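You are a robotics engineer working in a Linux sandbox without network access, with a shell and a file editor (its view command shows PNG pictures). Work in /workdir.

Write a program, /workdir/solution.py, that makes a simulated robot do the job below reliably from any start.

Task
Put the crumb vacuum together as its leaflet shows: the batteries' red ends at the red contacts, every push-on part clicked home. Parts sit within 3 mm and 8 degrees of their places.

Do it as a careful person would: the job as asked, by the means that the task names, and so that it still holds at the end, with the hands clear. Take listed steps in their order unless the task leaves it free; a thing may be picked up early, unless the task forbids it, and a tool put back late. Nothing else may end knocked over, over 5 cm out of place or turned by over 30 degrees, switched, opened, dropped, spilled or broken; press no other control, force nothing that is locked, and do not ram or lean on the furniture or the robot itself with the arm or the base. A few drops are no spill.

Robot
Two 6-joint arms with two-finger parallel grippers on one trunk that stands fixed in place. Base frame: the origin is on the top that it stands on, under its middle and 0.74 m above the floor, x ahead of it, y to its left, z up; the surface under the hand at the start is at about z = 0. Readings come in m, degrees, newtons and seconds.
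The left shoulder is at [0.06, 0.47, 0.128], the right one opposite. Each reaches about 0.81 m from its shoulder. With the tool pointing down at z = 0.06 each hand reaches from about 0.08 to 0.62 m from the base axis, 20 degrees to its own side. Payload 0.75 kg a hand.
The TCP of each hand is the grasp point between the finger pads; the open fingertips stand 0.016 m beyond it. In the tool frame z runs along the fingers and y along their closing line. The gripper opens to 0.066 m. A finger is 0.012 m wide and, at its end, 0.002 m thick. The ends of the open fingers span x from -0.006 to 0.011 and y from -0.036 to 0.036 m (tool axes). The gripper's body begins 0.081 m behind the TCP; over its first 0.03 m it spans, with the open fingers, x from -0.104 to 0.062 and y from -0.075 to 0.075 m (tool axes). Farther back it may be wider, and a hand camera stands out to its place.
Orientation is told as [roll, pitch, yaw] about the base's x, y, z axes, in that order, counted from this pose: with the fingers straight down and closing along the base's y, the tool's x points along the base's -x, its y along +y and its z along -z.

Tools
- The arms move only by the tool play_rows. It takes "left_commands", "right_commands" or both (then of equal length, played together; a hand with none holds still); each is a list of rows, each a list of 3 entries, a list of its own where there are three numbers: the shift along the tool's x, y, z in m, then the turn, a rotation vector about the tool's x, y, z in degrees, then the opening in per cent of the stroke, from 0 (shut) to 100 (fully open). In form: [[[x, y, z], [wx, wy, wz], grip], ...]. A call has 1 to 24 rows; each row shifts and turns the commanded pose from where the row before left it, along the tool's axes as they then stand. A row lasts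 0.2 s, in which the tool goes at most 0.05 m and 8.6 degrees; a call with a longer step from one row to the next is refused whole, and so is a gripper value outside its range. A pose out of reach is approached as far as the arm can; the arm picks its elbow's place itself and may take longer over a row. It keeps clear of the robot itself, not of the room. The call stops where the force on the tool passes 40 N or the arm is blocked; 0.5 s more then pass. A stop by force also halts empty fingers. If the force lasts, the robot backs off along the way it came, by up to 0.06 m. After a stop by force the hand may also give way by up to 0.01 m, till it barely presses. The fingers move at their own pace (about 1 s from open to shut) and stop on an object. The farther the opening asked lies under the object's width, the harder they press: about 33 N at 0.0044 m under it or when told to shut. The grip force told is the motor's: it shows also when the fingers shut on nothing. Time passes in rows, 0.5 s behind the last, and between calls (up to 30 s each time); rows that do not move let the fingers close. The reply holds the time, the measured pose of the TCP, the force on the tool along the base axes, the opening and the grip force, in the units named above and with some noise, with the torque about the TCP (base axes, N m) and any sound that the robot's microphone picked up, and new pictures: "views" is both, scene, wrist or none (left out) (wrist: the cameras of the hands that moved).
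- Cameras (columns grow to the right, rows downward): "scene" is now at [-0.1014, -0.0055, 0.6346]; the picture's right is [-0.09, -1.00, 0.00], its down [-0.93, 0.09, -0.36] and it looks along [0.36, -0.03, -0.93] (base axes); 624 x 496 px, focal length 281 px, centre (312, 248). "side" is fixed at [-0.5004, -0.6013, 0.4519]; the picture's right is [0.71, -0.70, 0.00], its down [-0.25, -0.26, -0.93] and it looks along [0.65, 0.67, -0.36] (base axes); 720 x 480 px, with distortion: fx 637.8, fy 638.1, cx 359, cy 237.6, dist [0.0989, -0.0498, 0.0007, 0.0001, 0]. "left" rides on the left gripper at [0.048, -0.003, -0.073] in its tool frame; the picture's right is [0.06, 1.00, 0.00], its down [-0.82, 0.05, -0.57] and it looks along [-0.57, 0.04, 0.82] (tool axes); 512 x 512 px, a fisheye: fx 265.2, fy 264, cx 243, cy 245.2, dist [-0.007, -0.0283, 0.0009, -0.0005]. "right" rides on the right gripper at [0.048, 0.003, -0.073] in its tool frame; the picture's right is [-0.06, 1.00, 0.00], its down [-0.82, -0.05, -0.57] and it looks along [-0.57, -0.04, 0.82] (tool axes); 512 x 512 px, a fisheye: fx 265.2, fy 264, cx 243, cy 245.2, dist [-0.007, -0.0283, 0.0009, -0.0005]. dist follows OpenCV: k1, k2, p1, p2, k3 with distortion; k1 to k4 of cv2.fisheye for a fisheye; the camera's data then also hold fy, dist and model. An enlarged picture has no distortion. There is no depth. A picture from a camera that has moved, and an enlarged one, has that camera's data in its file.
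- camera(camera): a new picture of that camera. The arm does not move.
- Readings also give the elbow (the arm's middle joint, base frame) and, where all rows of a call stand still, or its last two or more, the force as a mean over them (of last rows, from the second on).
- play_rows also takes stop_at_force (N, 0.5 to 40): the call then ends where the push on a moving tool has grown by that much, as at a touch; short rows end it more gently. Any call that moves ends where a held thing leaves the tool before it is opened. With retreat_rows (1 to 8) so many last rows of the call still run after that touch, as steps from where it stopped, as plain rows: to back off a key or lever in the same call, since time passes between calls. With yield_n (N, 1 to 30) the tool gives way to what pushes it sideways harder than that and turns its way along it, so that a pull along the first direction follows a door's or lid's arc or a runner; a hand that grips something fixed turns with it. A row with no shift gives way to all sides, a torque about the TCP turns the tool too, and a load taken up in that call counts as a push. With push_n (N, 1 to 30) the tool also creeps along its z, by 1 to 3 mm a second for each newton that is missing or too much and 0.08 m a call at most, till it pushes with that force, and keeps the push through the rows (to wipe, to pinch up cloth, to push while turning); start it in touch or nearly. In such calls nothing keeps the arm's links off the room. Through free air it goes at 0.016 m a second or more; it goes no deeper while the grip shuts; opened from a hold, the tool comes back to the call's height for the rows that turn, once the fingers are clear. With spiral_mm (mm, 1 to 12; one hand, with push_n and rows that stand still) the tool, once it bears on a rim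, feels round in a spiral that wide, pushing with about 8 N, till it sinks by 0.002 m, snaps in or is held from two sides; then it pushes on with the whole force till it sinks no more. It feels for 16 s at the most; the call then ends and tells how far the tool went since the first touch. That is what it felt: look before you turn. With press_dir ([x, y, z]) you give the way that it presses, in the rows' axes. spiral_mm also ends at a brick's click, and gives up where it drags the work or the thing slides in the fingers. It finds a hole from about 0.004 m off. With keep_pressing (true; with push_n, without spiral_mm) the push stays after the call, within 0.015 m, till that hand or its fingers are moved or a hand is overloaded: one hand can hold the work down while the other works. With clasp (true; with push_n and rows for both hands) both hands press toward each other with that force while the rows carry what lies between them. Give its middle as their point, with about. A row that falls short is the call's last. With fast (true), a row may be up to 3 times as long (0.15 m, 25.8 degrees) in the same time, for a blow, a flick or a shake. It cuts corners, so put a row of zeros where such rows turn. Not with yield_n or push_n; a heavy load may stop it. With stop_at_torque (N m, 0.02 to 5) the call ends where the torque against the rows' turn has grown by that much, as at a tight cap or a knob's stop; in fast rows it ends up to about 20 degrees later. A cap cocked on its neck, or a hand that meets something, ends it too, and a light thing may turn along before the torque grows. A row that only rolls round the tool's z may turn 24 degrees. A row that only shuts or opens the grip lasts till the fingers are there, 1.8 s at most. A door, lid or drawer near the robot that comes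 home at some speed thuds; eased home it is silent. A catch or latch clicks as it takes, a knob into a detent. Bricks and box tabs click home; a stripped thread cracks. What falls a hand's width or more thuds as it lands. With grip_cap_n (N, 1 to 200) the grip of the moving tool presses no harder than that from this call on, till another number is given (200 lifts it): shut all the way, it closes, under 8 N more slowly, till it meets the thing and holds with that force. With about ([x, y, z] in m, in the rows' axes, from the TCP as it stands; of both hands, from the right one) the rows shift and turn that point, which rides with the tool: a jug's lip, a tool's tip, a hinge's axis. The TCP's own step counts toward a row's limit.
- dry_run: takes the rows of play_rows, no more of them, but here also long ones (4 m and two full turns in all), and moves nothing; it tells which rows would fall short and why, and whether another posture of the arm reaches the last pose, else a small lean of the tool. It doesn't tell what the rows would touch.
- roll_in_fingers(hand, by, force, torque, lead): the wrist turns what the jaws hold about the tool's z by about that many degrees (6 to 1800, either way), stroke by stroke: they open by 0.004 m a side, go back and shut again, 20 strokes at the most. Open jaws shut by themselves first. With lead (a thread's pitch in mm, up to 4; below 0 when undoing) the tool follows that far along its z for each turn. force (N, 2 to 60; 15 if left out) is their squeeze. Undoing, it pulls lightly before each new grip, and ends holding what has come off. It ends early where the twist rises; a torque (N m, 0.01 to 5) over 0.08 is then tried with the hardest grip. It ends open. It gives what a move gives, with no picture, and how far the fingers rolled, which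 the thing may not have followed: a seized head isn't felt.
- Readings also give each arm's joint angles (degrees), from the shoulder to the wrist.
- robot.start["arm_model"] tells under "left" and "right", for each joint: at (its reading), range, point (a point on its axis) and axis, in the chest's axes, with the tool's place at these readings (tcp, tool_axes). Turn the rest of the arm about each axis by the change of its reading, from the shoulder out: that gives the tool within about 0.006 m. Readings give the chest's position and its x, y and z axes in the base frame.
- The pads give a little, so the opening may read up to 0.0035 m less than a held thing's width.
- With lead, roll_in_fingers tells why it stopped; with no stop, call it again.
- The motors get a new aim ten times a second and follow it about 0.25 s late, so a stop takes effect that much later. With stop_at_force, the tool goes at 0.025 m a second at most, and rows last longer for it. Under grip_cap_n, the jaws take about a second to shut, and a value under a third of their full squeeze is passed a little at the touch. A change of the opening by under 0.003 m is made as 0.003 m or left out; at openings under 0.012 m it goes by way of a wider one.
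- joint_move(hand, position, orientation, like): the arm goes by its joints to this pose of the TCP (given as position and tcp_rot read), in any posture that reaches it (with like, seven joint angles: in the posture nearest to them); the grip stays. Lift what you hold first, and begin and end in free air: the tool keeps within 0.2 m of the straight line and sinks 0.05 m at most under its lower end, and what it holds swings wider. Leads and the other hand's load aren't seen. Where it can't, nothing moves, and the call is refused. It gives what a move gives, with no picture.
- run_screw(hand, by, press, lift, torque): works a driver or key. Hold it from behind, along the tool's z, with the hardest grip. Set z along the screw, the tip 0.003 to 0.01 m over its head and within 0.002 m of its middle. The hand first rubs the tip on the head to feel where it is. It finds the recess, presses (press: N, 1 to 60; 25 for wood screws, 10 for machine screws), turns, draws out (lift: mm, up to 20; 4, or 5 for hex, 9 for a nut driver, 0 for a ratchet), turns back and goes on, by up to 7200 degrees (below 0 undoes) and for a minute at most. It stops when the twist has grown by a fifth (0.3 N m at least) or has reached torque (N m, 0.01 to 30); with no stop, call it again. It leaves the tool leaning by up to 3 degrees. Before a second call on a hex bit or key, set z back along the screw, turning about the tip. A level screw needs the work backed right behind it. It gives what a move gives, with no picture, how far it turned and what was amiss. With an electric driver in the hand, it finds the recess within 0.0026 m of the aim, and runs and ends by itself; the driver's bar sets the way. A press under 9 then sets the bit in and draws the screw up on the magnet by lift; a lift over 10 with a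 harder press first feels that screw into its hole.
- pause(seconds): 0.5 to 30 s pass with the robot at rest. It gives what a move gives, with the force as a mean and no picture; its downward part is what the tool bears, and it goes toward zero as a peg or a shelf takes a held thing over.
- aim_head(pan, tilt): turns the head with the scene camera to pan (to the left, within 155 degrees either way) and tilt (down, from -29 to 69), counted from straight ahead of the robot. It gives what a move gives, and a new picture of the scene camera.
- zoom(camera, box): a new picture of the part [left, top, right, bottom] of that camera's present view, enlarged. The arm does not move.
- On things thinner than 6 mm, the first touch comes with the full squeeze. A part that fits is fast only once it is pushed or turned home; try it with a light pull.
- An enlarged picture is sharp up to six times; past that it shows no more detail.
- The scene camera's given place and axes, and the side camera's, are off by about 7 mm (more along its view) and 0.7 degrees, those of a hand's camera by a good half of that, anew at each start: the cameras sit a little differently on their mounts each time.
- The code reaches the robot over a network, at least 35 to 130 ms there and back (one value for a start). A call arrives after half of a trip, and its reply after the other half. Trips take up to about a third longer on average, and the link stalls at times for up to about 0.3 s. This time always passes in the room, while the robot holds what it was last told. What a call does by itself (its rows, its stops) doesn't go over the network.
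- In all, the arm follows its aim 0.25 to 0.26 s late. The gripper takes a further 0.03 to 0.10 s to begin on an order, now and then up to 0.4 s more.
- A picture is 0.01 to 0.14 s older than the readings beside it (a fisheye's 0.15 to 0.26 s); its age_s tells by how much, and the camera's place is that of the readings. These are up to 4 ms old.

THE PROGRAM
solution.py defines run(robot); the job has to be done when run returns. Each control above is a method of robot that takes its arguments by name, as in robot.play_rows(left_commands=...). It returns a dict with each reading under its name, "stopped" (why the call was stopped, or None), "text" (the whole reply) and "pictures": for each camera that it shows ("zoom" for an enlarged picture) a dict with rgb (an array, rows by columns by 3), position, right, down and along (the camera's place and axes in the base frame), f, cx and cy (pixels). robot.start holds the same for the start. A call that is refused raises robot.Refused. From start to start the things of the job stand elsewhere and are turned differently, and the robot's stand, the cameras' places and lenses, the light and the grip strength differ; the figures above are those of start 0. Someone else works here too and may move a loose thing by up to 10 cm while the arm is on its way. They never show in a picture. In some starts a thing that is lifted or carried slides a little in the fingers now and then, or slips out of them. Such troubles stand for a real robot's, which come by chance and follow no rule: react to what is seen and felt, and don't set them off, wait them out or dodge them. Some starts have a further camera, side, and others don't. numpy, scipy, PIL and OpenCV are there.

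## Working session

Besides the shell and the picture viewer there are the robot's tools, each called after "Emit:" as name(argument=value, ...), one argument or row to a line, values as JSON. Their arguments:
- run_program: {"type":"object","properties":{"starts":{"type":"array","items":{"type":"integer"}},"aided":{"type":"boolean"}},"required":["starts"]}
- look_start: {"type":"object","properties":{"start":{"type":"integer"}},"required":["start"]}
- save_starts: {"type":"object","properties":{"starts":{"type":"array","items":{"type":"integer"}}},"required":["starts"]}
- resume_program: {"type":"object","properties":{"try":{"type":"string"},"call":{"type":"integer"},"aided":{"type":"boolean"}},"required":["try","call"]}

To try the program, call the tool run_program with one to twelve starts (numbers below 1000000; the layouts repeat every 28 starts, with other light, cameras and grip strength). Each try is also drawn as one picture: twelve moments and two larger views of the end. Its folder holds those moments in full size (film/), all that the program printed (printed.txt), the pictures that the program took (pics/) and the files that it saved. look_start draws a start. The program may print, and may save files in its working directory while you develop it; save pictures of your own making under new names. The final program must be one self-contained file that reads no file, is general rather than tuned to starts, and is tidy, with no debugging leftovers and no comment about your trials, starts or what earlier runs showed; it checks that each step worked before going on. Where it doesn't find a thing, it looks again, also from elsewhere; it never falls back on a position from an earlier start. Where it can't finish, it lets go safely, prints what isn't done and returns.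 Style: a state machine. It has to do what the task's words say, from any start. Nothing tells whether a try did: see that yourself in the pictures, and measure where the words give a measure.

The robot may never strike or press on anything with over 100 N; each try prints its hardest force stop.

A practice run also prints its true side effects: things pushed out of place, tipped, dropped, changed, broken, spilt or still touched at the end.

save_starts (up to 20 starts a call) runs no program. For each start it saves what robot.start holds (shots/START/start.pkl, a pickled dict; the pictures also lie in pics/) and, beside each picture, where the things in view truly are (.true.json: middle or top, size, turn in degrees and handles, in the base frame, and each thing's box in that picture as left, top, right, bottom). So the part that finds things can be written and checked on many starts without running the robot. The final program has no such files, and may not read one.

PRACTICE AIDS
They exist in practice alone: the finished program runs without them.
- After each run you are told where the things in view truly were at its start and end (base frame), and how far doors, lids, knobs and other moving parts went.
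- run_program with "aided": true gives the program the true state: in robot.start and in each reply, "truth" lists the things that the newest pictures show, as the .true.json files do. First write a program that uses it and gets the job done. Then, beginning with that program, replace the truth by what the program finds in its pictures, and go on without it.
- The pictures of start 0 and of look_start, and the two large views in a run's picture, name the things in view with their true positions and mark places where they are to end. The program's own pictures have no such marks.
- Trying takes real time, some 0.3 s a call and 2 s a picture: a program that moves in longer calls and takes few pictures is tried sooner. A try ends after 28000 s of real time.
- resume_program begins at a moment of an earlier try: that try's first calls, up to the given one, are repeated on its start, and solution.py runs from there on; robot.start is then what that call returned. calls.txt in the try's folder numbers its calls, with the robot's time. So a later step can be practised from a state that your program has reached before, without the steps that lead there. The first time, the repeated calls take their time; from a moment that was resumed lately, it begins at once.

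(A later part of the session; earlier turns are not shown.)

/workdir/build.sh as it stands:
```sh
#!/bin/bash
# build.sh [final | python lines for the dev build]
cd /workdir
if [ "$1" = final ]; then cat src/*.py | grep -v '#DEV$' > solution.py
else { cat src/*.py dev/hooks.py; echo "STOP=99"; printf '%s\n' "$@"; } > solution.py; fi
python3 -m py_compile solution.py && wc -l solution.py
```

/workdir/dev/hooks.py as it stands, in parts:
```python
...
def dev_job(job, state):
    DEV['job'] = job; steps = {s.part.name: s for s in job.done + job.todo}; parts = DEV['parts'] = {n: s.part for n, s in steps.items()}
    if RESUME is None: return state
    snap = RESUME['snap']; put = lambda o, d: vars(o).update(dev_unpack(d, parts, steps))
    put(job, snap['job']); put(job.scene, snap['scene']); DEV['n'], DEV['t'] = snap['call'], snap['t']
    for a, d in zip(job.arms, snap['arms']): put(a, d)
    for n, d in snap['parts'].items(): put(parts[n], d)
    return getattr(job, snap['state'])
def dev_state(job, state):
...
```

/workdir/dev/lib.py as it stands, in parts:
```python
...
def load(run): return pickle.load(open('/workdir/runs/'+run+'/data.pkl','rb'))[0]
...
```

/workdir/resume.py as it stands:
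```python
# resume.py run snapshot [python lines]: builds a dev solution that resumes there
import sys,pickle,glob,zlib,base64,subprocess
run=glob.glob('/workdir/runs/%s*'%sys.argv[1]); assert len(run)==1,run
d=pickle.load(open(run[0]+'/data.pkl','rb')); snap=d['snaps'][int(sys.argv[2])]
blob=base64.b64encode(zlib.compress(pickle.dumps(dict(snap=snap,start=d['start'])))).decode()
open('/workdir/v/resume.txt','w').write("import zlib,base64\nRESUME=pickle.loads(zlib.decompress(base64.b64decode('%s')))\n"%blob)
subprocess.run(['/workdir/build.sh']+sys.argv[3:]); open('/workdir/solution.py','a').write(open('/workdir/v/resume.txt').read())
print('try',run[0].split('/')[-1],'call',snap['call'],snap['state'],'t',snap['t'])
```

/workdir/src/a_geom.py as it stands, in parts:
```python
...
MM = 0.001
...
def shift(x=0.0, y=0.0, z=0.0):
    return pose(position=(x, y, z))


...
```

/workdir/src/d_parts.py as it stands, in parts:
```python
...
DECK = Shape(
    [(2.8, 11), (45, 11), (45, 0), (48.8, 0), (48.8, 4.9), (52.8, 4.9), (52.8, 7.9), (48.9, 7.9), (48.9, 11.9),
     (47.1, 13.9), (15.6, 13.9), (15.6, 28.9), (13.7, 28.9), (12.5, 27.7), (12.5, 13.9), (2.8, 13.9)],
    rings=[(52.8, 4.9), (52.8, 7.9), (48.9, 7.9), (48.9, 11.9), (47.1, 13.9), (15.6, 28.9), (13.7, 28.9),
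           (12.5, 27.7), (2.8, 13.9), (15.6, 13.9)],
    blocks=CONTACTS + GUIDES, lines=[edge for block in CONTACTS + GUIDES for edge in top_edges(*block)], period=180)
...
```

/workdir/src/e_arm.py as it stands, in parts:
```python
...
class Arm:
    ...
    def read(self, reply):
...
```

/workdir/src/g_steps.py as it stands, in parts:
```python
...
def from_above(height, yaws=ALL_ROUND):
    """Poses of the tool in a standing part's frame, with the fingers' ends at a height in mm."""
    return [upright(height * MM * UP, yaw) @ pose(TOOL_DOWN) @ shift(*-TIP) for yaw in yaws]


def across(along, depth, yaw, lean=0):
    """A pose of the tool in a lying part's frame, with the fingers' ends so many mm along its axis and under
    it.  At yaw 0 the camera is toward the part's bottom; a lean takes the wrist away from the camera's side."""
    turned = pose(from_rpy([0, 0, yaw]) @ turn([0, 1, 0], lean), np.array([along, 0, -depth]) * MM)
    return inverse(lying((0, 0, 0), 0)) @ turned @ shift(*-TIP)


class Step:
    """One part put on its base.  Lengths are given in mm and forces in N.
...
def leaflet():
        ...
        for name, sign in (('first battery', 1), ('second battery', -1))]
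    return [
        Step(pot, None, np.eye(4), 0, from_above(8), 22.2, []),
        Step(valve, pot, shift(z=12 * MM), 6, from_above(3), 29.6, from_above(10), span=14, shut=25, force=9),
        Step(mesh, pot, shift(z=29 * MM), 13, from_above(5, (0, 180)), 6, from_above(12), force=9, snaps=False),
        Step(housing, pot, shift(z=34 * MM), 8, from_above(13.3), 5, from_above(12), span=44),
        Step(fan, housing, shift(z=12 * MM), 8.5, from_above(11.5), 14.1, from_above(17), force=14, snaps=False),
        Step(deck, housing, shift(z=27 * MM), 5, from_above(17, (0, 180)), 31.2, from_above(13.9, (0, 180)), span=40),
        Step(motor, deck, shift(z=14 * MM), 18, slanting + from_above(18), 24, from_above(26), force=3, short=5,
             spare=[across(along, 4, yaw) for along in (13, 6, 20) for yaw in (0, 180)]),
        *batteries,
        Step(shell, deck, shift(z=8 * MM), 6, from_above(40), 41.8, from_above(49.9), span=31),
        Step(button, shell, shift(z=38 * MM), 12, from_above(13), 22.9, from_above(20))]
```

```bash
cd /workdir && grep -vE "find|head|tray" runs/028*/log.txt | sed -n '/insert motor/,$p' | grep -vE "glide" | cut -c1-330 | head -24; python3 - <<'E'
import pickle,glob
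d=pickle.load(open(glob.glob('runs/028*/data.pkl')[0],'rb'))
for t in d['truth']:
    if t['name'] in('small motor','battery deck'): print({k:v for k,v in t.items() if k not in('box','corners','own_corners')})
E
```

```text
== [16] insert motor t=132 call=110 cpu=32
    push F0:13.4(0.2,0.6|4N) F0:13.4(0.8,1.7|6N) F3:3.0(4.5,-2.4|2N) F0:0.7(0.3,1.4|3N) F0:-1.0(-0.4,1.5|4N)
  left -1.033 False
== [17] check motor t=150 call=128 cpu=33
  fit#17 dust pot sup 0.72 n 835 at [196.6 -12.3  35. ] d [-1.3  2.7  1.5] tilt 0.3 true [192. -10.  21.] 0
  fit#18 motor sup 0.70 n 281 at [196.1 -13.   61.9] d [-0.5  0.9  2.3] tilt 1.7 true [190.  -9.  61.] 1
  sits [-0.73 -0.68  2.35] 0.349
== [18] press motor t=158 call=134 cpu=34
    push F0:3.4(0.2,0.8|2N) F0:2.4(0.2,0.8|6N) F0:2.4(0.2,0.8|7N) F3:2.3(0.3,0.9|11N) F6:2.3(0.3,0.9|10N) F9:2.3(0.4,0.9|12N) F14:2.2(0.6,0.8|15N) F19:2.1(0.8,0.8|20N) F24:2.1(0.9,0.8|24N) F29:2.1(0.9,0.9|29N) F34:2.0(1.0,1.0|33N)
  left 1.988 False
== [19] check motor t=180 call=159 cpu=35
  fit#19 dust pot sup 0.72 n 870 at [196.7 -12.4  35. ] d [-0.1 -0.   0. ] tilt 0.2 true [192. -10.  21.] 0
  fit#20 motor sup 0.71 n 293 at [196.6 -12.6  61. ] d [0.6 0.4 1.5] tilt 0.1 true [190.  -9.  61.] 0
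  sits [-0.04 -0.21  1.49] 0.187
== [20] press motor t=182 call=164 cpu=36
    push F0:2.4(0.0,-0.2|10N) F3:2.4(0.1,-0.0|10N) F6:2.4(0.2,-0.0|10N) F9:2.3(0.4,-0.0|11N) F14:2.2(0.6,-0.1|18N) F19:2.2(1.0,-0.2|19N) F24:2.1(1.1,-0.2|24N) F29:2.0(1.2,-0.1|29N) F34:2.0(1.2,-0.0|32N)
  left 2.026 False
== [21] check motor t=204 call=188 cpu=36
  fit#21 dust pot sup 0.73 n 872 at [196.5 -11.   35. ] d [-0.1  1.4  0. ] tilt 0.7 true [192. -10.  21.] 0
  fit#22 motor sup 0.70 n 281 at [196.6 -12.4  61.3] d [0.  0.2 1.8] tilt 0.7 true [190.  -9.  61.] 1
  sits [-0.16 -1.19  1.77] 0.657
== [22] press motor t=206 call=193 cpu=37
    push F0:3.4(0.2,-0.3|3N) F0:3.2(0.2,-0.1|2N) F3:2.4(0.1,-0.2|10N) F3:2.3(0.1,-0.0|10N) F6:2.4(-0.0,-0.1|8N) F9:2.3(0.2,-0.1|10N) F14:2.2(0.2,-0.2|13N) F19:2.2(0.4,-0.3|16N) F24:2.1(0.5,-0.1|23N) F29:2.1(0.6,-0.2|24N) F34:2.0(0.7,-0.1|31N)
  left 1.99 False
{'name': 'small motor', 'centre': [0.19, -0.009, 0.061], 'size': [0.024, 0.024, 0.044], 'yaw': -101.0, 'tilt': 0, 'foot_top_z': [0.039, 0.083]}
{'name': 'battery deck', 'centre': [0.19, -0.009, 0.057], 'size': [0.106, 0.106, 0.029], 'yaw': -106.0, 'tilt': 0, 'foot_top_z': [0.042, 0.071]}
```

```bash
cd /workdir && python3 resume.py 028 18 "
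_leaflet = leaflet
def leaflet():
    s = _leaflet(); pot, deck, motor = s[0], s[5], s[6]
    deck.base, deck.seat, deck.snaps, deck.force = pot.part, shift(z=42*MM), False, 3
    return [pot, deck, motor, s[7], s[8], s[9], s[10]]
MOST_SETBACKS = 1
_push = Arm.push
def push(self, goal, point, force, entry=1.0, beyond=2.5*MM):
    if force < 34: return _push(self, goal, point, force, entry, beyond)
    h = _push(self, goal, point, 9, entry, beyond)
    for k in range(3):
        r = self.read(self.robot.play_rows(right_commands=[self.row(self.command, self.command)] * 24, push_n=30))
        note('push_n', (apply(self.tool, point) - apply(goal, point)) / MM, self.force, r['stopped'], self.clicked)
    for k in range(6):
        r = self.read(self.robot.play_rows(right_commands=[[[0, 0, 0.003], [0, 0, 0], 0]] * 3))
        note('rows', (apply(self.tool, point) - apply(goal, point)) / MM, self.force, r['stopped'], self.clicked)
        if r['stopped']: break
    self.anchor(); self.rise(0.02); self.robot.camera(camera='scene')
    raise SystemError
Arm.push = push
"
```

```text
1761 solution.py
try 028_start1 call 134 press t 157.6
```

Emit:
resume_program(
  try="028_start1",
  call=134,
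  aided=true,
)

```text
start 1: the program ran to its end; ended at 193 s after 25 calls; force stops 1, the hardest at 44 N; side effects: none; picture: runs/029_start1/film.png
truly, at the start (base frame, m): dust pot middle [0.191, -0.01, 0.021], turned 162.0 degrees; mesh filter middle [0.223, 0.183, 0.01], turned -92.0 degrees; fan wheel middle [0.071, 0.31, 0.013], turned -70.0 degrees; small motor middle [0.077, -0.274, 0.016], turned -128.0 degrees; red-tipped battery middle [0.111, -0.14, 0.011], turned -94.0 degrees; red-tipped battery middle [0.108, -0.19, 0.011], turned -94.0 degrees; inlet valve middle [0.093, 0.185, 0.009], turned -92.0 degrees; fan housing middle [0.246, 0.317, 0.02], turned -106.0 degrees; battery deck middle [0.244, -0.176, 0.019], turned -94.0 degrees; top shell middle [0.236, -0.3, 0.029], turned -94.0 degrees; push button middle [-0.001, -0.24, 0.01], turned 156.0 degrees; crumb vacuum leaflet middle [0.483, 0.022, 0.133], turned -101.0 degrees; green parts tray middle [0.18, -0.234, 0.011], turned -94.0 degrees; green parts tray middle [0.165, 0.248, 0.007], turned -92.0 degrees; yellow cloth middle [0.319, -0.551, 0.019], its own corners [[0.415, -0.625, 0.001], [0.371, -0.531, 0.001], [0.205, -0.461, 0.001], [0.344, -0.548, 0.047]], 27% lying open
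truly, at the end (base frame, m): dust pot middle [0.192, -0.007, 0.021], turned 162.0 degrees; mesh filter middle [0.223, 0.183, 0.01], turned -92.0 degrees; fan wheel middle [0.071, 0.31, 0.013], turned -70.0 degrees; small motor middle [0.19, -0.006, 0.061], turned -104.0 degrees; red-tipped battery middle [0.111, -0.14, 0.011], turned -94.0 degrees; red-tipped battery middle [0.108, -0.19, 0.011], turned -94.0 degrees; inlet valve middle [0.093, 0.185, 0.009], turned -92.0 degrees; fan housing middle [0.246, 0.317, 0.02], turned -106.0 degrees; battery deck middle [0.19, -0.006, 0.057], turned -107.0 degrees; top shell middle [0.236, -0.3, 0.029], turned -94.0 degrees; push button middle [-0.001, -0.24, 0.01], turned 156.0 degrees; green parts tray middle [0.18, -0.234, 0.011], turned -94.0 degrees; green duster middle [0.298, 0.554, 0.013], its own corners [[0.252, 0.494, 0.006], [0.265, 0.502, 0.013], [0.239, 0.519, 0.007], [0.295, 0.487, 0.013]], 29% lying open; green parts tray middle [0.165, 0.248, 0.007], turned -92.0 degrees; crumb vacuum leaflet middle [0.483, 0.022, 0.133], turned -101.0 degrees
Traceback (most recent call last):
  File "solution.py", line 1733, in run
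    try: _run(spy)
         ~~~~^^^^^
  File "solution.py", line 1636, in run
    Job(robot).run()
    ~~~~~~~~~~~~~~^^
  File "solution.py", line 1335, in run
    state = state()
  File "solution.py", line 1556, in press
    left = arm.push(tool, TIP, 34 if step.snaps else 9, beyond=4 * MM)
  File "solution.py", line 1759, in push
    raise SystemError
SystemError
```

```bash
cd /workdir && cut -c1-260 runs/029*/log.txt | head -24
```

```text
== [0] press motor t=158 call=134 cpu=1
    glide 12.7(-0.2,0.8|-1) 10.6(-0.1,1.6|1) 6.7(0.0,1.0|0) 3.2(-0.1,-0.3|-1) 3.0(-0.1,-0.1|-0) 2.1(-0.1,-0.1|0) 0.9(-0.0,-0.2|0) 0.3(-0.2,0.2|1)
    push F0:2.5(0.2,0.1|4N) F0:2.4(0.2,0.2|6N) F3:2.3(0.2,0.4|12N) F6:2.3(0.3,0.4|12N) F9:2.3(0.3,0.5|16N)
push_n [0.49 2.8  2.12] [-2.6 -8.1 32.5] None False
push_n [0.38 3.68 2.39] [-3.1 -9.6 32.7] None False
push_n [0.4  4.77 2.38] [-1.8 -9.  33.8] None False
  TEXT 190.3 stops so far: 1, the hardest at 44 N | stopped in row 3 (right hand): the force on the tool passed its limit at 44 N (the readings are from after the stop); the commanded pose is now the measured one
rows [-2.02  6.31  2.85] [-0.8  0.9 -0.6] stopped in row 3 (right hand): the force on the tool passed its limit at 44 N (the readings are from after the stop); the commanded pose is now the measured one False
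  TEXT 191.0 stops so far: 1, the hardest at 44 N
  TEXT 192.6 stops so far: 1, the hardest at 44 N
Traceback (most recent call last):
  File "solution.py", line 1733, in run
    try: _run(spy)
         ~~~~^^^^^
  File "solution.py", line 1636, in run
    Job(robot).run()
    ~~~~~~~~~~~~~~^^
  File "solution.py", line 1335, in run
    state = state()
  File "solution.py", line 1556, in press
    left = arm.push(tool, TIP, 34 if step.snaps else 9, beyond=4 * MM)
  File "solution.py", line 1759, in push
    raise SystemError
SystemError
```

```bash
cd /workdir && python3 resume.py 027 53 "
_push = Arm.push
def push(self, goal, point, force, entry=1.0, beyond=2.5*MM):
    if force < 34: return _push(self, goal, point, force, entry, beyond)
    h = _push(self, goal, point, 9, entry, beyond)
    r = self.read(self.robot.play_rows(right_commands=[self.row(self.command, self.command)] * 24, push_n=30))
    note('push_n', (apply(self.tool, point) - apply(goal, point)) / MM, self.force, r['stopped'], self.clicked)
    for k in range(8):
        r = self.read(self.robot.play_rows(right_commands=[[[0, 0, 0.002], [0, 0, 0], 0]] * 1))
        note('rows', (apply(self.tool, point) - apply(goal, point)) / MM, self.force, r['stopped'], self.clicked)
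        if r['stopped']: break
    self.anchor(); self.rise(0.02); self.robot.camera(camera='scene')
    DEV['job'].todo[:] = []; self.clicked = False; Job.check = lambda s: None
    return 0
Arm.push = push
"
```

```text
1755 solution.py
try 027_start1 call 396 press t 430.1
```

Emit:
resume_program(
  try="027_start1",
  call=396,
  aided=true,
)

```text
start 1: the program ran to its end; ended at 457 s after 25 calls; force stops 1, the hardest at 43 N; side effects: none; picture: runs/030_start1/film.png
truly, at the start (base frame, m): dust pot middle [0.191, -0.01, 0.021], turned 162.0 degrees; mesh filter middle [0.223, 0.183, 0.01], turned -92.0 degrees; fan wheel middle [0.071, 0.31, 0.013], turned -70.0 degrees; small motor middle [0.077, -0.274, 0.016], turned -128.0 degrees; red-tipped battery middle [0.111, -0.14, 0.011], turned -94.0 degrees; red-tipped battery middle [0.108, -0.19, 0.011], turned -94.0 degrees; inlet valve middle [0.093, 0.185, 0.009], turned -92.0 degrees; fan housing middle [0.246, 0.317, 0.02], turned -106.0 degrees; battery deck middle [0.244, -0.176, 0.019], turned -94.0 degrees; top shell middle [0.236, -0.3, 0.029], turned -94.0 degrees; push button middle [-0.001, -0.24, 0.01], turned 156.0 degrees; crumb vacuum leaflet middle [0.483, 0.022, 0.133], turned -101.0 degrees; green parts tray middle [0.18, -0.234, 0.011], turned -94.0 degrees; green parts tray middle [0.165, 0.248, 0.007], turned -92.0 degrees; yellow cloth middle [0.319, -0.551, 0.019], its own corners [[0.415, -0.625, 0.001], [0.371, -0.531, 0.001], [0.205, -0.461, 0.001], [0.344, -0.548, 0.047]], 27% lying open
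truly, at the end (base frame, m): dust pot middle [0.189, -0.01, 0.021], turned 161.0 degrees; mesh filter middle [0.189, -0.011, 0.035], turned -77.0 degrees; fan wheel middle [0.189, -0.01, 0.055], turned -55.0 degrees; small motor middle [0.189, -0.011, 0.08], turned -173.0 degrees; red-tipped battery middle [0.111, -0.14, 0.011], turned -94.0 degrees; red-tipped battery middle [0.108, -0.19, 0.011], turned -94.0 degrees; inlet valve middle [0.189, -0.01, 0.017], turned -79.0 degrees; fan housing middle [0.189, -0.01, 0.05], turned -132.0 degrees; battery deck middle [0.189, -0.01, 0.076], turned -102.0 degrees; top shell middle [0.236, -0.3, 0.029], turned -94.0 degrees; push button middle [-0.001, -0.24, 0.01], turned 156.0 degrees; green duster middle [0.298, 0.554, 0.013], its own corners [[0.252, 0.494, 0.006], [0.265, 0.502, 0.013], [0.239, 0.519, 0.007], [0.295, 0.487, 0.013]], 29% lying open; green parts tray middle [0.18, -0.234, 0.011], turned -94.0 degrees; crumb vacuum leaflet middle [0.483, 0.022, 0.133], turned -101.0 degrees; green parts tray middle [0.165, 0.248, 0.007], turned -92.0 degrees
```

```bash
cd /workdir && cut -c1-200 runs/030*/log.txt | head -14
```

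```text
== [0] press motor t=430 call=396 cpu=1
    glide 13.7(-0.5,0.7|-1) 11.0(-0.7,1.7|0) 7.9(-0.5,1.2|0) 4.6(-0.4,0.4|-0) 4.2(-0.4,0.7|0) 1.5(-0.0,-0.1|-1) 0.7(-0.1,0.2|-1) -1.5(0.1,-0.4|-2)
    push F0:2.6(-0.2,-0.1|8N) F3:2.6(-0.2,-0.1|12N) F6:2.5(-0.1,-0.3|14N) F9:2.5(-0.1,-0.5|13N)
push_n [0.26 0.96 2.62] [-1.3 -7.2 32.8] None False
rows [0.36 1.28 2.72] [-0.6 -6.6 35.6] None False
rows [0.36 1.61 2.72] [-1.8 -6.9 38.5] None False
  TEXT 452.7 stops so far: 1, the hardest at 43 N | stopped in row 1 (right hand): the force on the tool passed its limit at 43 N (the readings are from after the stop); the commanded pose is now the 
rows [0.57 2.49 3.01] [0.9 4.1 1.3] stopped in row 1 (right hand): the force on the tool passed its limit at 43 N (the readings are from after the stop); the commanded pose is now the measured one Fal
  TEXT 453.5 stops so far: 1, the hardest at 43 N
  TEXT 455.1 stops so far: 1, the hardest at 43 N
  left 0.0 False
  TEXT 457.1 stops so far: 1, the hardest at 43 N
== [1] <lambda>  t=457 call=421 cpu=2
```

```bash
cd /workdir && python3 - <<'E'
s=open('src/g_steps.py').read()
s=s.replace("""        Step(motor, deck, shift(z=14 * MM), 18, slanting + from_above(18), 24, from_above(26), force=3, short=5,
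             spare=[across(along, 4, yaw) for along in (13, 6, 20) for yaw in (0, 180)]),""","""        Step(motor, deck, shift(z=15 * MM), 18, slanting + from_above(18), 24, from_above(26), force=3, short=5,
             snaps=False, spare=[across(along, 4, yaw) for along in (13, 6, 20) for yaw in (0, 180)]),""")
open('src/g_steps.py','w').write(s)
s=open('src/d_parts.py').read()
s=s.replace("(12.5, 27.7), (12.5, 13.9), (2.8, 13.9)],","(12.5, 27.7), (12.5, 14.5), (2.6, 14.5)],").replace("(12.5, 27.7), (2.8, 13.9), (15.6, 13.9)],","(12.5, 27.7), (2.6, 14.5), (15.6, 13.9)],").replace("[(2.8, 11), (45, 11)","[(2.6, 11), (45, 11)")
open('src/d_parts.py','w').write(s)
E
python3 resume.py 027 53 "MOST_SETBACKS=2; RESUME_STATE='check'"; sed -i "s/return getattr(job, snap\['state'\])/return getattr(job, globals().get('RESUME_STATE') or snap['state'])/" dev/hooks.py; python3 resume.py 027 53 "MOST_SETBACKS=2; RESUME_STATE='check'"
```

```text
1740 solution.py
try 027_start1 call 396 press t 430.1
1740 solution.py
try 027_start1 call 396 press t 430.1
```

Emit:
resume_program(
  try="027_start1",
  call=396,
  aided=true,
)

```text
start 1: the program ran to its end; ended at 959 s after 546 calls; force stops 0; side effects: none; picture: runs/031_start1/film.png
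truly, at the start (base frame, m): dust pot middle [0.191, -0.01, 0.021], turned 162.0 degrees; mesh filter middle [0.223, 0.183, 0.01], turned -92.0 degrees; fan wheel middle [0.071, 0.31, 0.013], turned -70.0 degrees; small motor middle [0.077, -0.274, 0.016], turned -128.0 degrees; red-tipped battery middle [0.111, -0.14, 0.011], turned -94.0 degrees; red-tipped battery middle [0.108, -0.19, 0.011], turned -94.0 degrees; inlet valve middle [0.093, 0.185, 0.009], turned -92.0 degrees; fan housing middle [0.246, 0.317, 0.02], turned -106.0 degrees; battery deck middle [0.244, -0.176, 0.019], turned -94.0 degrees; top shell middle [0.236, -0.3, 0.029], turned -94.0 degrees; push button middle [-0.001, -0.24, 0.01], turned 156.0 degrees; crumb vacuum leaflet middle [0.483, 0.022, 0.133], turned -101.0 degrees; green parts tray middle [0.18, -0.234, 0.011], turned -94.0 degrees; green parts tray middle [0.165, 0.248, 0.007], turned -92.0 degrees; yellow cloth middle [0.319, -0.551, 0.019], its own corners [[0.415, -0.625, 0.001], [0.371, -0.531, 0.001], [0.205, -0.461, 0.001], [0.344, -0.548, 0.047]], 27% lying open
truly, at the end (base frame, m): dust pot middle [0.19, -0.01, 0.021], turned 163.0 degrees; small motor middle [0.19, -0.011, 0.08], turned -166.0 degrees; red-tipped battery middle [0.185, -0.038, 0.082], turned -100.0 degrees; red-tipped battery middle [0.194, 0.017, 0.082], turned 81.0 degrees; fan housing middle [0.19, -0.01, 0.05], turned -130.0 degrees; battery deck middle [0.19, -0.01, 0.076], turned -100.0 degrees; top shell middle [0.19, -0.01, 0.094], turned -82.0 degrees; push button middle [0.19, -0.01, 0.117], turned 129.0 degrees; yellow cloth middle [0.319, -0.551, 0.019], its own corners [[0.415, -0.625, 0.001], [0.371, -0.531, 0.001], [0.205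, -0.461, 0.001], [0.344, -0.548, 0.047]], 27% lying open; green duster middle [0.298, 0.554, 0.013], its own corners [[0.252, 0.494, 0.006], [0.265, 0.502, 0.013], [0.239, 0.519, 0.007], [0.295, 0.487, 0.013]], 29% lying open; green parts tray middle [0.179, -0.236, 0.011], turned -93.0 degrees; green parts tray middle [0.165, 0.248, 0.007], turned -92.0 degrees
Setback in "check": the first battery does not go home
The first battery sits flush after a firm push, but no click was heard.
The second battery sits flush after a firm push, but no click was heard.
Setback in "locate": the top shell is not where it was expected
The crumb vacuum is put together.
```

```bash
cd /workdir && grep -vE "find|head|tray" runs/031*/log.txt | cut -c1-300 | head -90
```

```text
== [0] check motor t=430 call=396 cpu=1
  fit#0 dust pot sup 0.71 n 789 at [193.  -13.3  44.8] d [0.2 0.8 0. ] tilt 0.2 true [188. -12.  21.] 0
  fit#1 motor sup 0.73 n 294 at [193.2 -13.5  80.6] d [-0.1  0.1  0.8] tilt 0.3 true [189. -11.  80.] 0
  sits [ 0.1  -0.06  0.77] 0.245
== [1] accept motor t=434 call=401 cpu=2
  red 0.437 -0.304
  red 0.422 -0.287
== [2] plan first battery t=434 call=402 cpu=2
== [3] locate first battery t=434 call=402 cpu=2
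  fit#2 first battery sup 0.87 n 132 at [ 112.  -191.3    7.3] d [-0.1  2.2 -3.7] tilt 88.0 true [ 108. -190.   11.] 90
  red 0.318 -0.311
== [4] pick first battery t=440 call=407 cpu=3
  fit#3 first battery sup 0.83 n 204 at [ 112.  -192.1    8.5] d [ 0.  -0.8  1.2] tilt 87.3 true [ 108. -190.   11.] 90
    glide 18.8(-0.8,0.6|-1) 13.9(-0.8,2.1|-1) 9.9(-0.0,0.7|-1) 6.7(0.1,0.3|-1) 3.7(-0.0,0.2|-2) 2.5(0.1,-0.3|-2) 0.5(0.2,-0.4|-3)
  at grip [-0.28 -0.33  0.46] [0.2 0.5 3.6]
  width 12.5
  fit#4 first battery sup 0.90 n 134 at [ 111.8 -192.7   29.7] d [-0.4 -0.3  1.1] tilt 88.8 true [ 108. -191.   31.] 90
== [5] carry first battery t=453 call=421 cpu=4
  fit#5 first battery sup 0.75 n 128 at [196.5  11.1 111.4] d [-0.3 -1.3 -1.7] tilt 88.7 true [191.  14. 114.] 91
  fit#6 dust pot sup 0.55 n 536 at [194.9 -14.7  50.5] d [ 1.8 -1.1 -0.3] tilt 0.1 true [188. -12.  21.] 0
== [6] insert first battery t=462 call=427 cpu=6
    glide 11.5(0.7,0.8|-2) 8.6(0.8,1.5|-2) 5.6(0.9,1.1|-2) 2.9(0.9,0.3|-3) 2.7(0.9,0.6|-2) 0.2(0.6,-0.3|-4)
    push F0:12.8(-0.7,0.0|2N) F0:11.9(-0.6,0.2|3N) F0:11.7(-0.5,0.6|3N) F3:9.1(-0.6,-0.2|3N) F0:7.9(-0.2,-0.8|1N) F0:7.5(-0.3,-0.3|2N) F3:5.1(-0.9,-0.1|3N) F3:2.1(-0.8,-0.1|2N) F0:0.6(-0.4,0.6|3N) F0:-0.8(-0.4,0.8|4N) F0:-1.2(-0.5,0.9|8N) F3:-1.2(-0.5,0.9|6N)
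  left -1.236 False
== [7] check first battery t=482 call=449 cpu=6
  fit#7 dust pot sup 0.60 n 582 at [192.7 -14.3  50.7] d [-2.   0.4  0.2] tilt 0.5 true [188. -12.  21.] 0
  fit#8 first battery sup 0.62 n 213 at [199.2  12.3  85.1] d [ 1.  -3.   3.5] tilt 88.3 true [194.  16.  82.] 90
  sits [ 1.2  -0.76  3.47] 0.759
== [8] press first battery t=487 call=454 cpu=8
    glide 5.6(0.6,2.1|-2) 1.7(0.4,0.7|-4) 0.3(0.4,0.6|-4)
    push F0:3.5(-0.1,0.2|3N) F0:2.2(-0.3,0.6|3N) F0:1.5(-0.2,0.5|5N) F0:1.5(-0.2,0.4|5N) F3:1.5(-0.1,0.5|7N) F6:1.5(-0.1,0.4|7N) F9:1.5(0.1,0.7|12N) F14:1.5(0.1,0.9|16N) F19:1.6(0.4,1.2|20N) F24:1.6(0.5,1.2|19N) F29:1.5(0.5,1.4|27N) F34:1.3(0.6,1.9|31N)
  left 1.303 False
== [9] check first battery t=506 call=475 cpu=8
  fit#9 dust pot sup 0.62 n 577 at [193.  -14.2  50.6] d [-0.   0.3 -0.1] tilt 0.4 true [188. -12.  21.] 0
  fit#10 first battery sup 0.64 n 213 at [199.8  12.   86.1] d [ 0.5 -0.4  4.5] tilt 89.7 true [194.  16.  82.] 90
  sits [ 1.54 -1.27  4.54] 0.353
== [10] press first battery t=510 call=480 cpu=9
    glide 7.1(0.3,3.5|-1) 0.5(0.4,1.2|-5)
    push F0:4.9(0.0,0.7|2N) F0:2.6(-0.1,0.6|2N) F0:1.8(0.0,0.7|7N) F0:1.8(0.0,0.8|9N) F3:1.8(0.2,1.3|9N) F6:1.7(0.2,1.1|12N) F9:1.7(0.1,0.9|11N) F14:1.7(0.2,0.9|14N) F19:1.7(0.2,0.9|15N) F24:1.7(0.2,1.2|20N) F29:1.6(0.2,1.3|24N) F34:1.5(0.3,1.9|29N)
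  left 1.485 False
== [11] check first battery t=528 call=500 cpu=10
  fit#11 dust pot sup 0.63 n 578 at [193.6 -13.9  50.3] d [ 0.2  0.4 -0.3] tilt 0.3 true [189. -11.  21.] 0
  fit#12 first battery sup 0.67 n 213 at [200.   12.3  85.8] d [0.3 0.3 4.6] tilt 89.5 true [194.  16.  82.] 90
  sits [ 1.4  -1.27  4.55] 0.305
== [12] press first battery t=531 call=505 cpu=11
    glide 9.1(0.4,2.4|-0) 4.6(0.5,1.2|-2) 1.6(0.6,0.2|-3) 0.5(0.4,-0.1|-3)
    push F0:4.9(-0.4,-0.2|2N) F0:2.9(-0.4,0.1|2N) F0:2.3(-0.2,0.4|6N) F0:2.2(-0.2,0.4|6N) F3:2.2(-0.1,0.7|9N) F6:2.2(-0.2,0.3|5N) F9:2.2(-0.1,0.7|10N) F14:2.1(-0.1,0.8|15N) F19:2.1(-0.0,0.9|18N) F24:1.8(0.2,1.3|23N) F29:1.8(0.2,1.4|28N) F34:1.7(0.2,1.0|27N)
  left 1.725 False
== [13] check first battery t=550 call=527 cpu=11
  fit#13 dust pot sup 0.62 n 578 at [193.9 -13.5  50.4] d [0.1 0.6 0. ] tilt 0.4 true [189. -11.  21.] 0
  fit#14 first battery sup 0.68 n 213 at [200.3  12.7  85.9] d [0.3 0.5 4.6] tilt 89.5 true [194.  17.  82.] 90
  sits [ 1.5  -1.29  4.62] 0.401
!! SETBACK check the first battery does not go home @ check:1541
== [14] recover first battery t=553 call=532 cpu=13
== [15] check first battery t=558 call=535 cpu=13
  fit#15 dust pot sup 0.55 n 585 at [194.4 -14.4  50.4] d [ 0.3 -0.8  0. ] tilt 0.2 true [189. -11.  21.] 0
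  fit#16 first battery sup 0.63 n 218 at [201.8  12.1  86.8] d [ 1.6 -0.7  5.5] tilt 89.8 true [194.  17.  82.] 90
  sits [ 2.91 -1.08  5.47] 0.52
== [16] pick first battery t=562 call=540 cpu=14
  fit#17 first battery sup 0.69 n 208 at [200.3  15.6  84.6] d [-1.6  3.5 -2.2] tilt 88.8 true [194.  17.  82.] 90
    glide 16.6(-1.2,-0.4|-4) 15.7(0.7,2.7|0) 9.6(0.8,1.7|-1) 5.5(0.7,0.8|-2) 2.3(0.9,-0.5|-4) 1.4(0.8,-0.1|-3) 0.6(0.7,0.3|-3) -0.2(0.3,0.2|-3)
  at grip [-0.28  0.32 -0.17] [0.8 3.8 1.3]
  width 12.5
  fit#18 first battery sup 0.74 n 145 at [200.3  15.4  99.1] d [-0.1  0.7 -1.6] tilt 85.8 true [195.  17.  98.] 90
== [17] carry first battery t=580 call=555 cpu=16
  fit#19 first battery sup 0.75 n 141 at [197.1  11.8 102.7] d [ 1.8 -0.6 -3.2] tilt 92.4 true [190.  14. 105.] 94
  fit#20 dust pot sup 0.66 n 557 at [194.  -12.5  51.3] d [-0.3  2.   0.9] tilt 0.8 true [189. -11.  21.] 0
== [18] insert first battery t=583 call=560 cpu=17
    glide 5.8(0.4,1.8|-1) 2.3(0.2,0.5|-2) 1.8(0.2,1.1|-2) -1.6(0.5,-0.2|-4)
    push F0:12.1(-0.5,0.2|3N) F3:8.9(-0.0,-0.9|3N) F0:8.6(-0.0,-1.0|0N) F3:6.2(-0.1,-1.1|4N) F3:5.2(0.3,-0.9|5N) F3:4.8(0.7,-0.6|4N)
  left 4.821 False
== [19] check first battery t=597 call=574 cpu=17
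  fit#21 dust pot sup 0.63 n 438 at [193.7 -12.8  50.4] d [-0.2  0.4 -0.8] tilt 0.3 true [189. -11.  21.] 0
  fit#22 first battery sup 0.58 n 218 at [198.3  13.5  85.8] d [-1.2 -0.5  4.4] tilt 88.9 true [193.  16.  82.] 90
  sits [ 0.07 -1.25  4.37] 0.492
== [20] press first battery t=601 call=579 cpu=19
    glide 9.7(0.8,1.0|-2) 6.8(0.9,2.1|-2) 2.9(0.7,0.6|-4) 0.5(0.8,-0.4|-5)
    push F0:5.7(-0.8,-0.2|2N) F0:4.9(-0.6,0.2|3N) F0:4.7(-0.5,0.5|3N) F3:2.3(0.2,-0.9|0N) F3:2.0(0.2,-1.0|3N) F6:2.1(0.7,0.5|10N) F9:2.1(0.8,0.8|12N) F14:2.1(0.9,0.8|14N) F19:2.0(0.9,0.8|18N) F24:2.0(1.0,0.7|18N) F29:1.9(1.1,0.9|23N) F34:1.9(1.2,1.0|27N)
  left 1.868 False
== [21] check first battery t=623 call=601 cpu=19
  fit#23 dust pot sup 0.61 n 449 at [193.9 -13.2  50.6] d [-0.  -0.3  0.1] tilt 0.3 true [189. -11.  21.] 0
  fit#24 first battery sup 0.58 n 214 at [197.6  14.3  83.7] d [-0.8  0.8  2.1] tilt 92.3 true [194.  16.  82.] 90
  sits [-1.46  0.15  2.07] 1.402
== [22] press first battery t=628 call=606 cpu=21
    glide 13.6(0.2,1.8|0) 9.6(0.2,1.7|1) 4.1(0.2,0.2|-2) 2.6(0.3,0.2|-2) 1.6(0.3,0.7|-2) 1.1(0.2,0.9|-1) -0.9(0.1,-0.0|-2)
    push F0:2.6(-0.2,0.1|3N) F0:1.7(-0.2,-0.2|8N) F0:1.7(-0.2,-0.1|7N) F3:1.9(0.1,1.7|9N) F6:1.9(0.1,1.7|11N) F9:1.8(-0.0,1.0|15N) F14:1.7(-0.0,1.1|15N) F19:1.7(0.0,1.1|17N) F24:1.3(0.4,1.4|22N) F29:1.3(0.5,1.8|27N) F34:1.2(0.5,1.8|29N)
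  left 1.219 False
== [23] check first battery t=651 call=630 cpu=21
  fit#25 dust pot sup 0.63 n 451 at [194.  -12.9  50.5] d [ 0.   0.5 -0.1] tilt 0.4 true [189. -11.  21.] 0
  fit#26 first battery sup 0.56 n 211 at [199.3  14.3  83.9] d [1.7 0.  2.4] tilt 89.3 true [194.  16.  82.] 90
```

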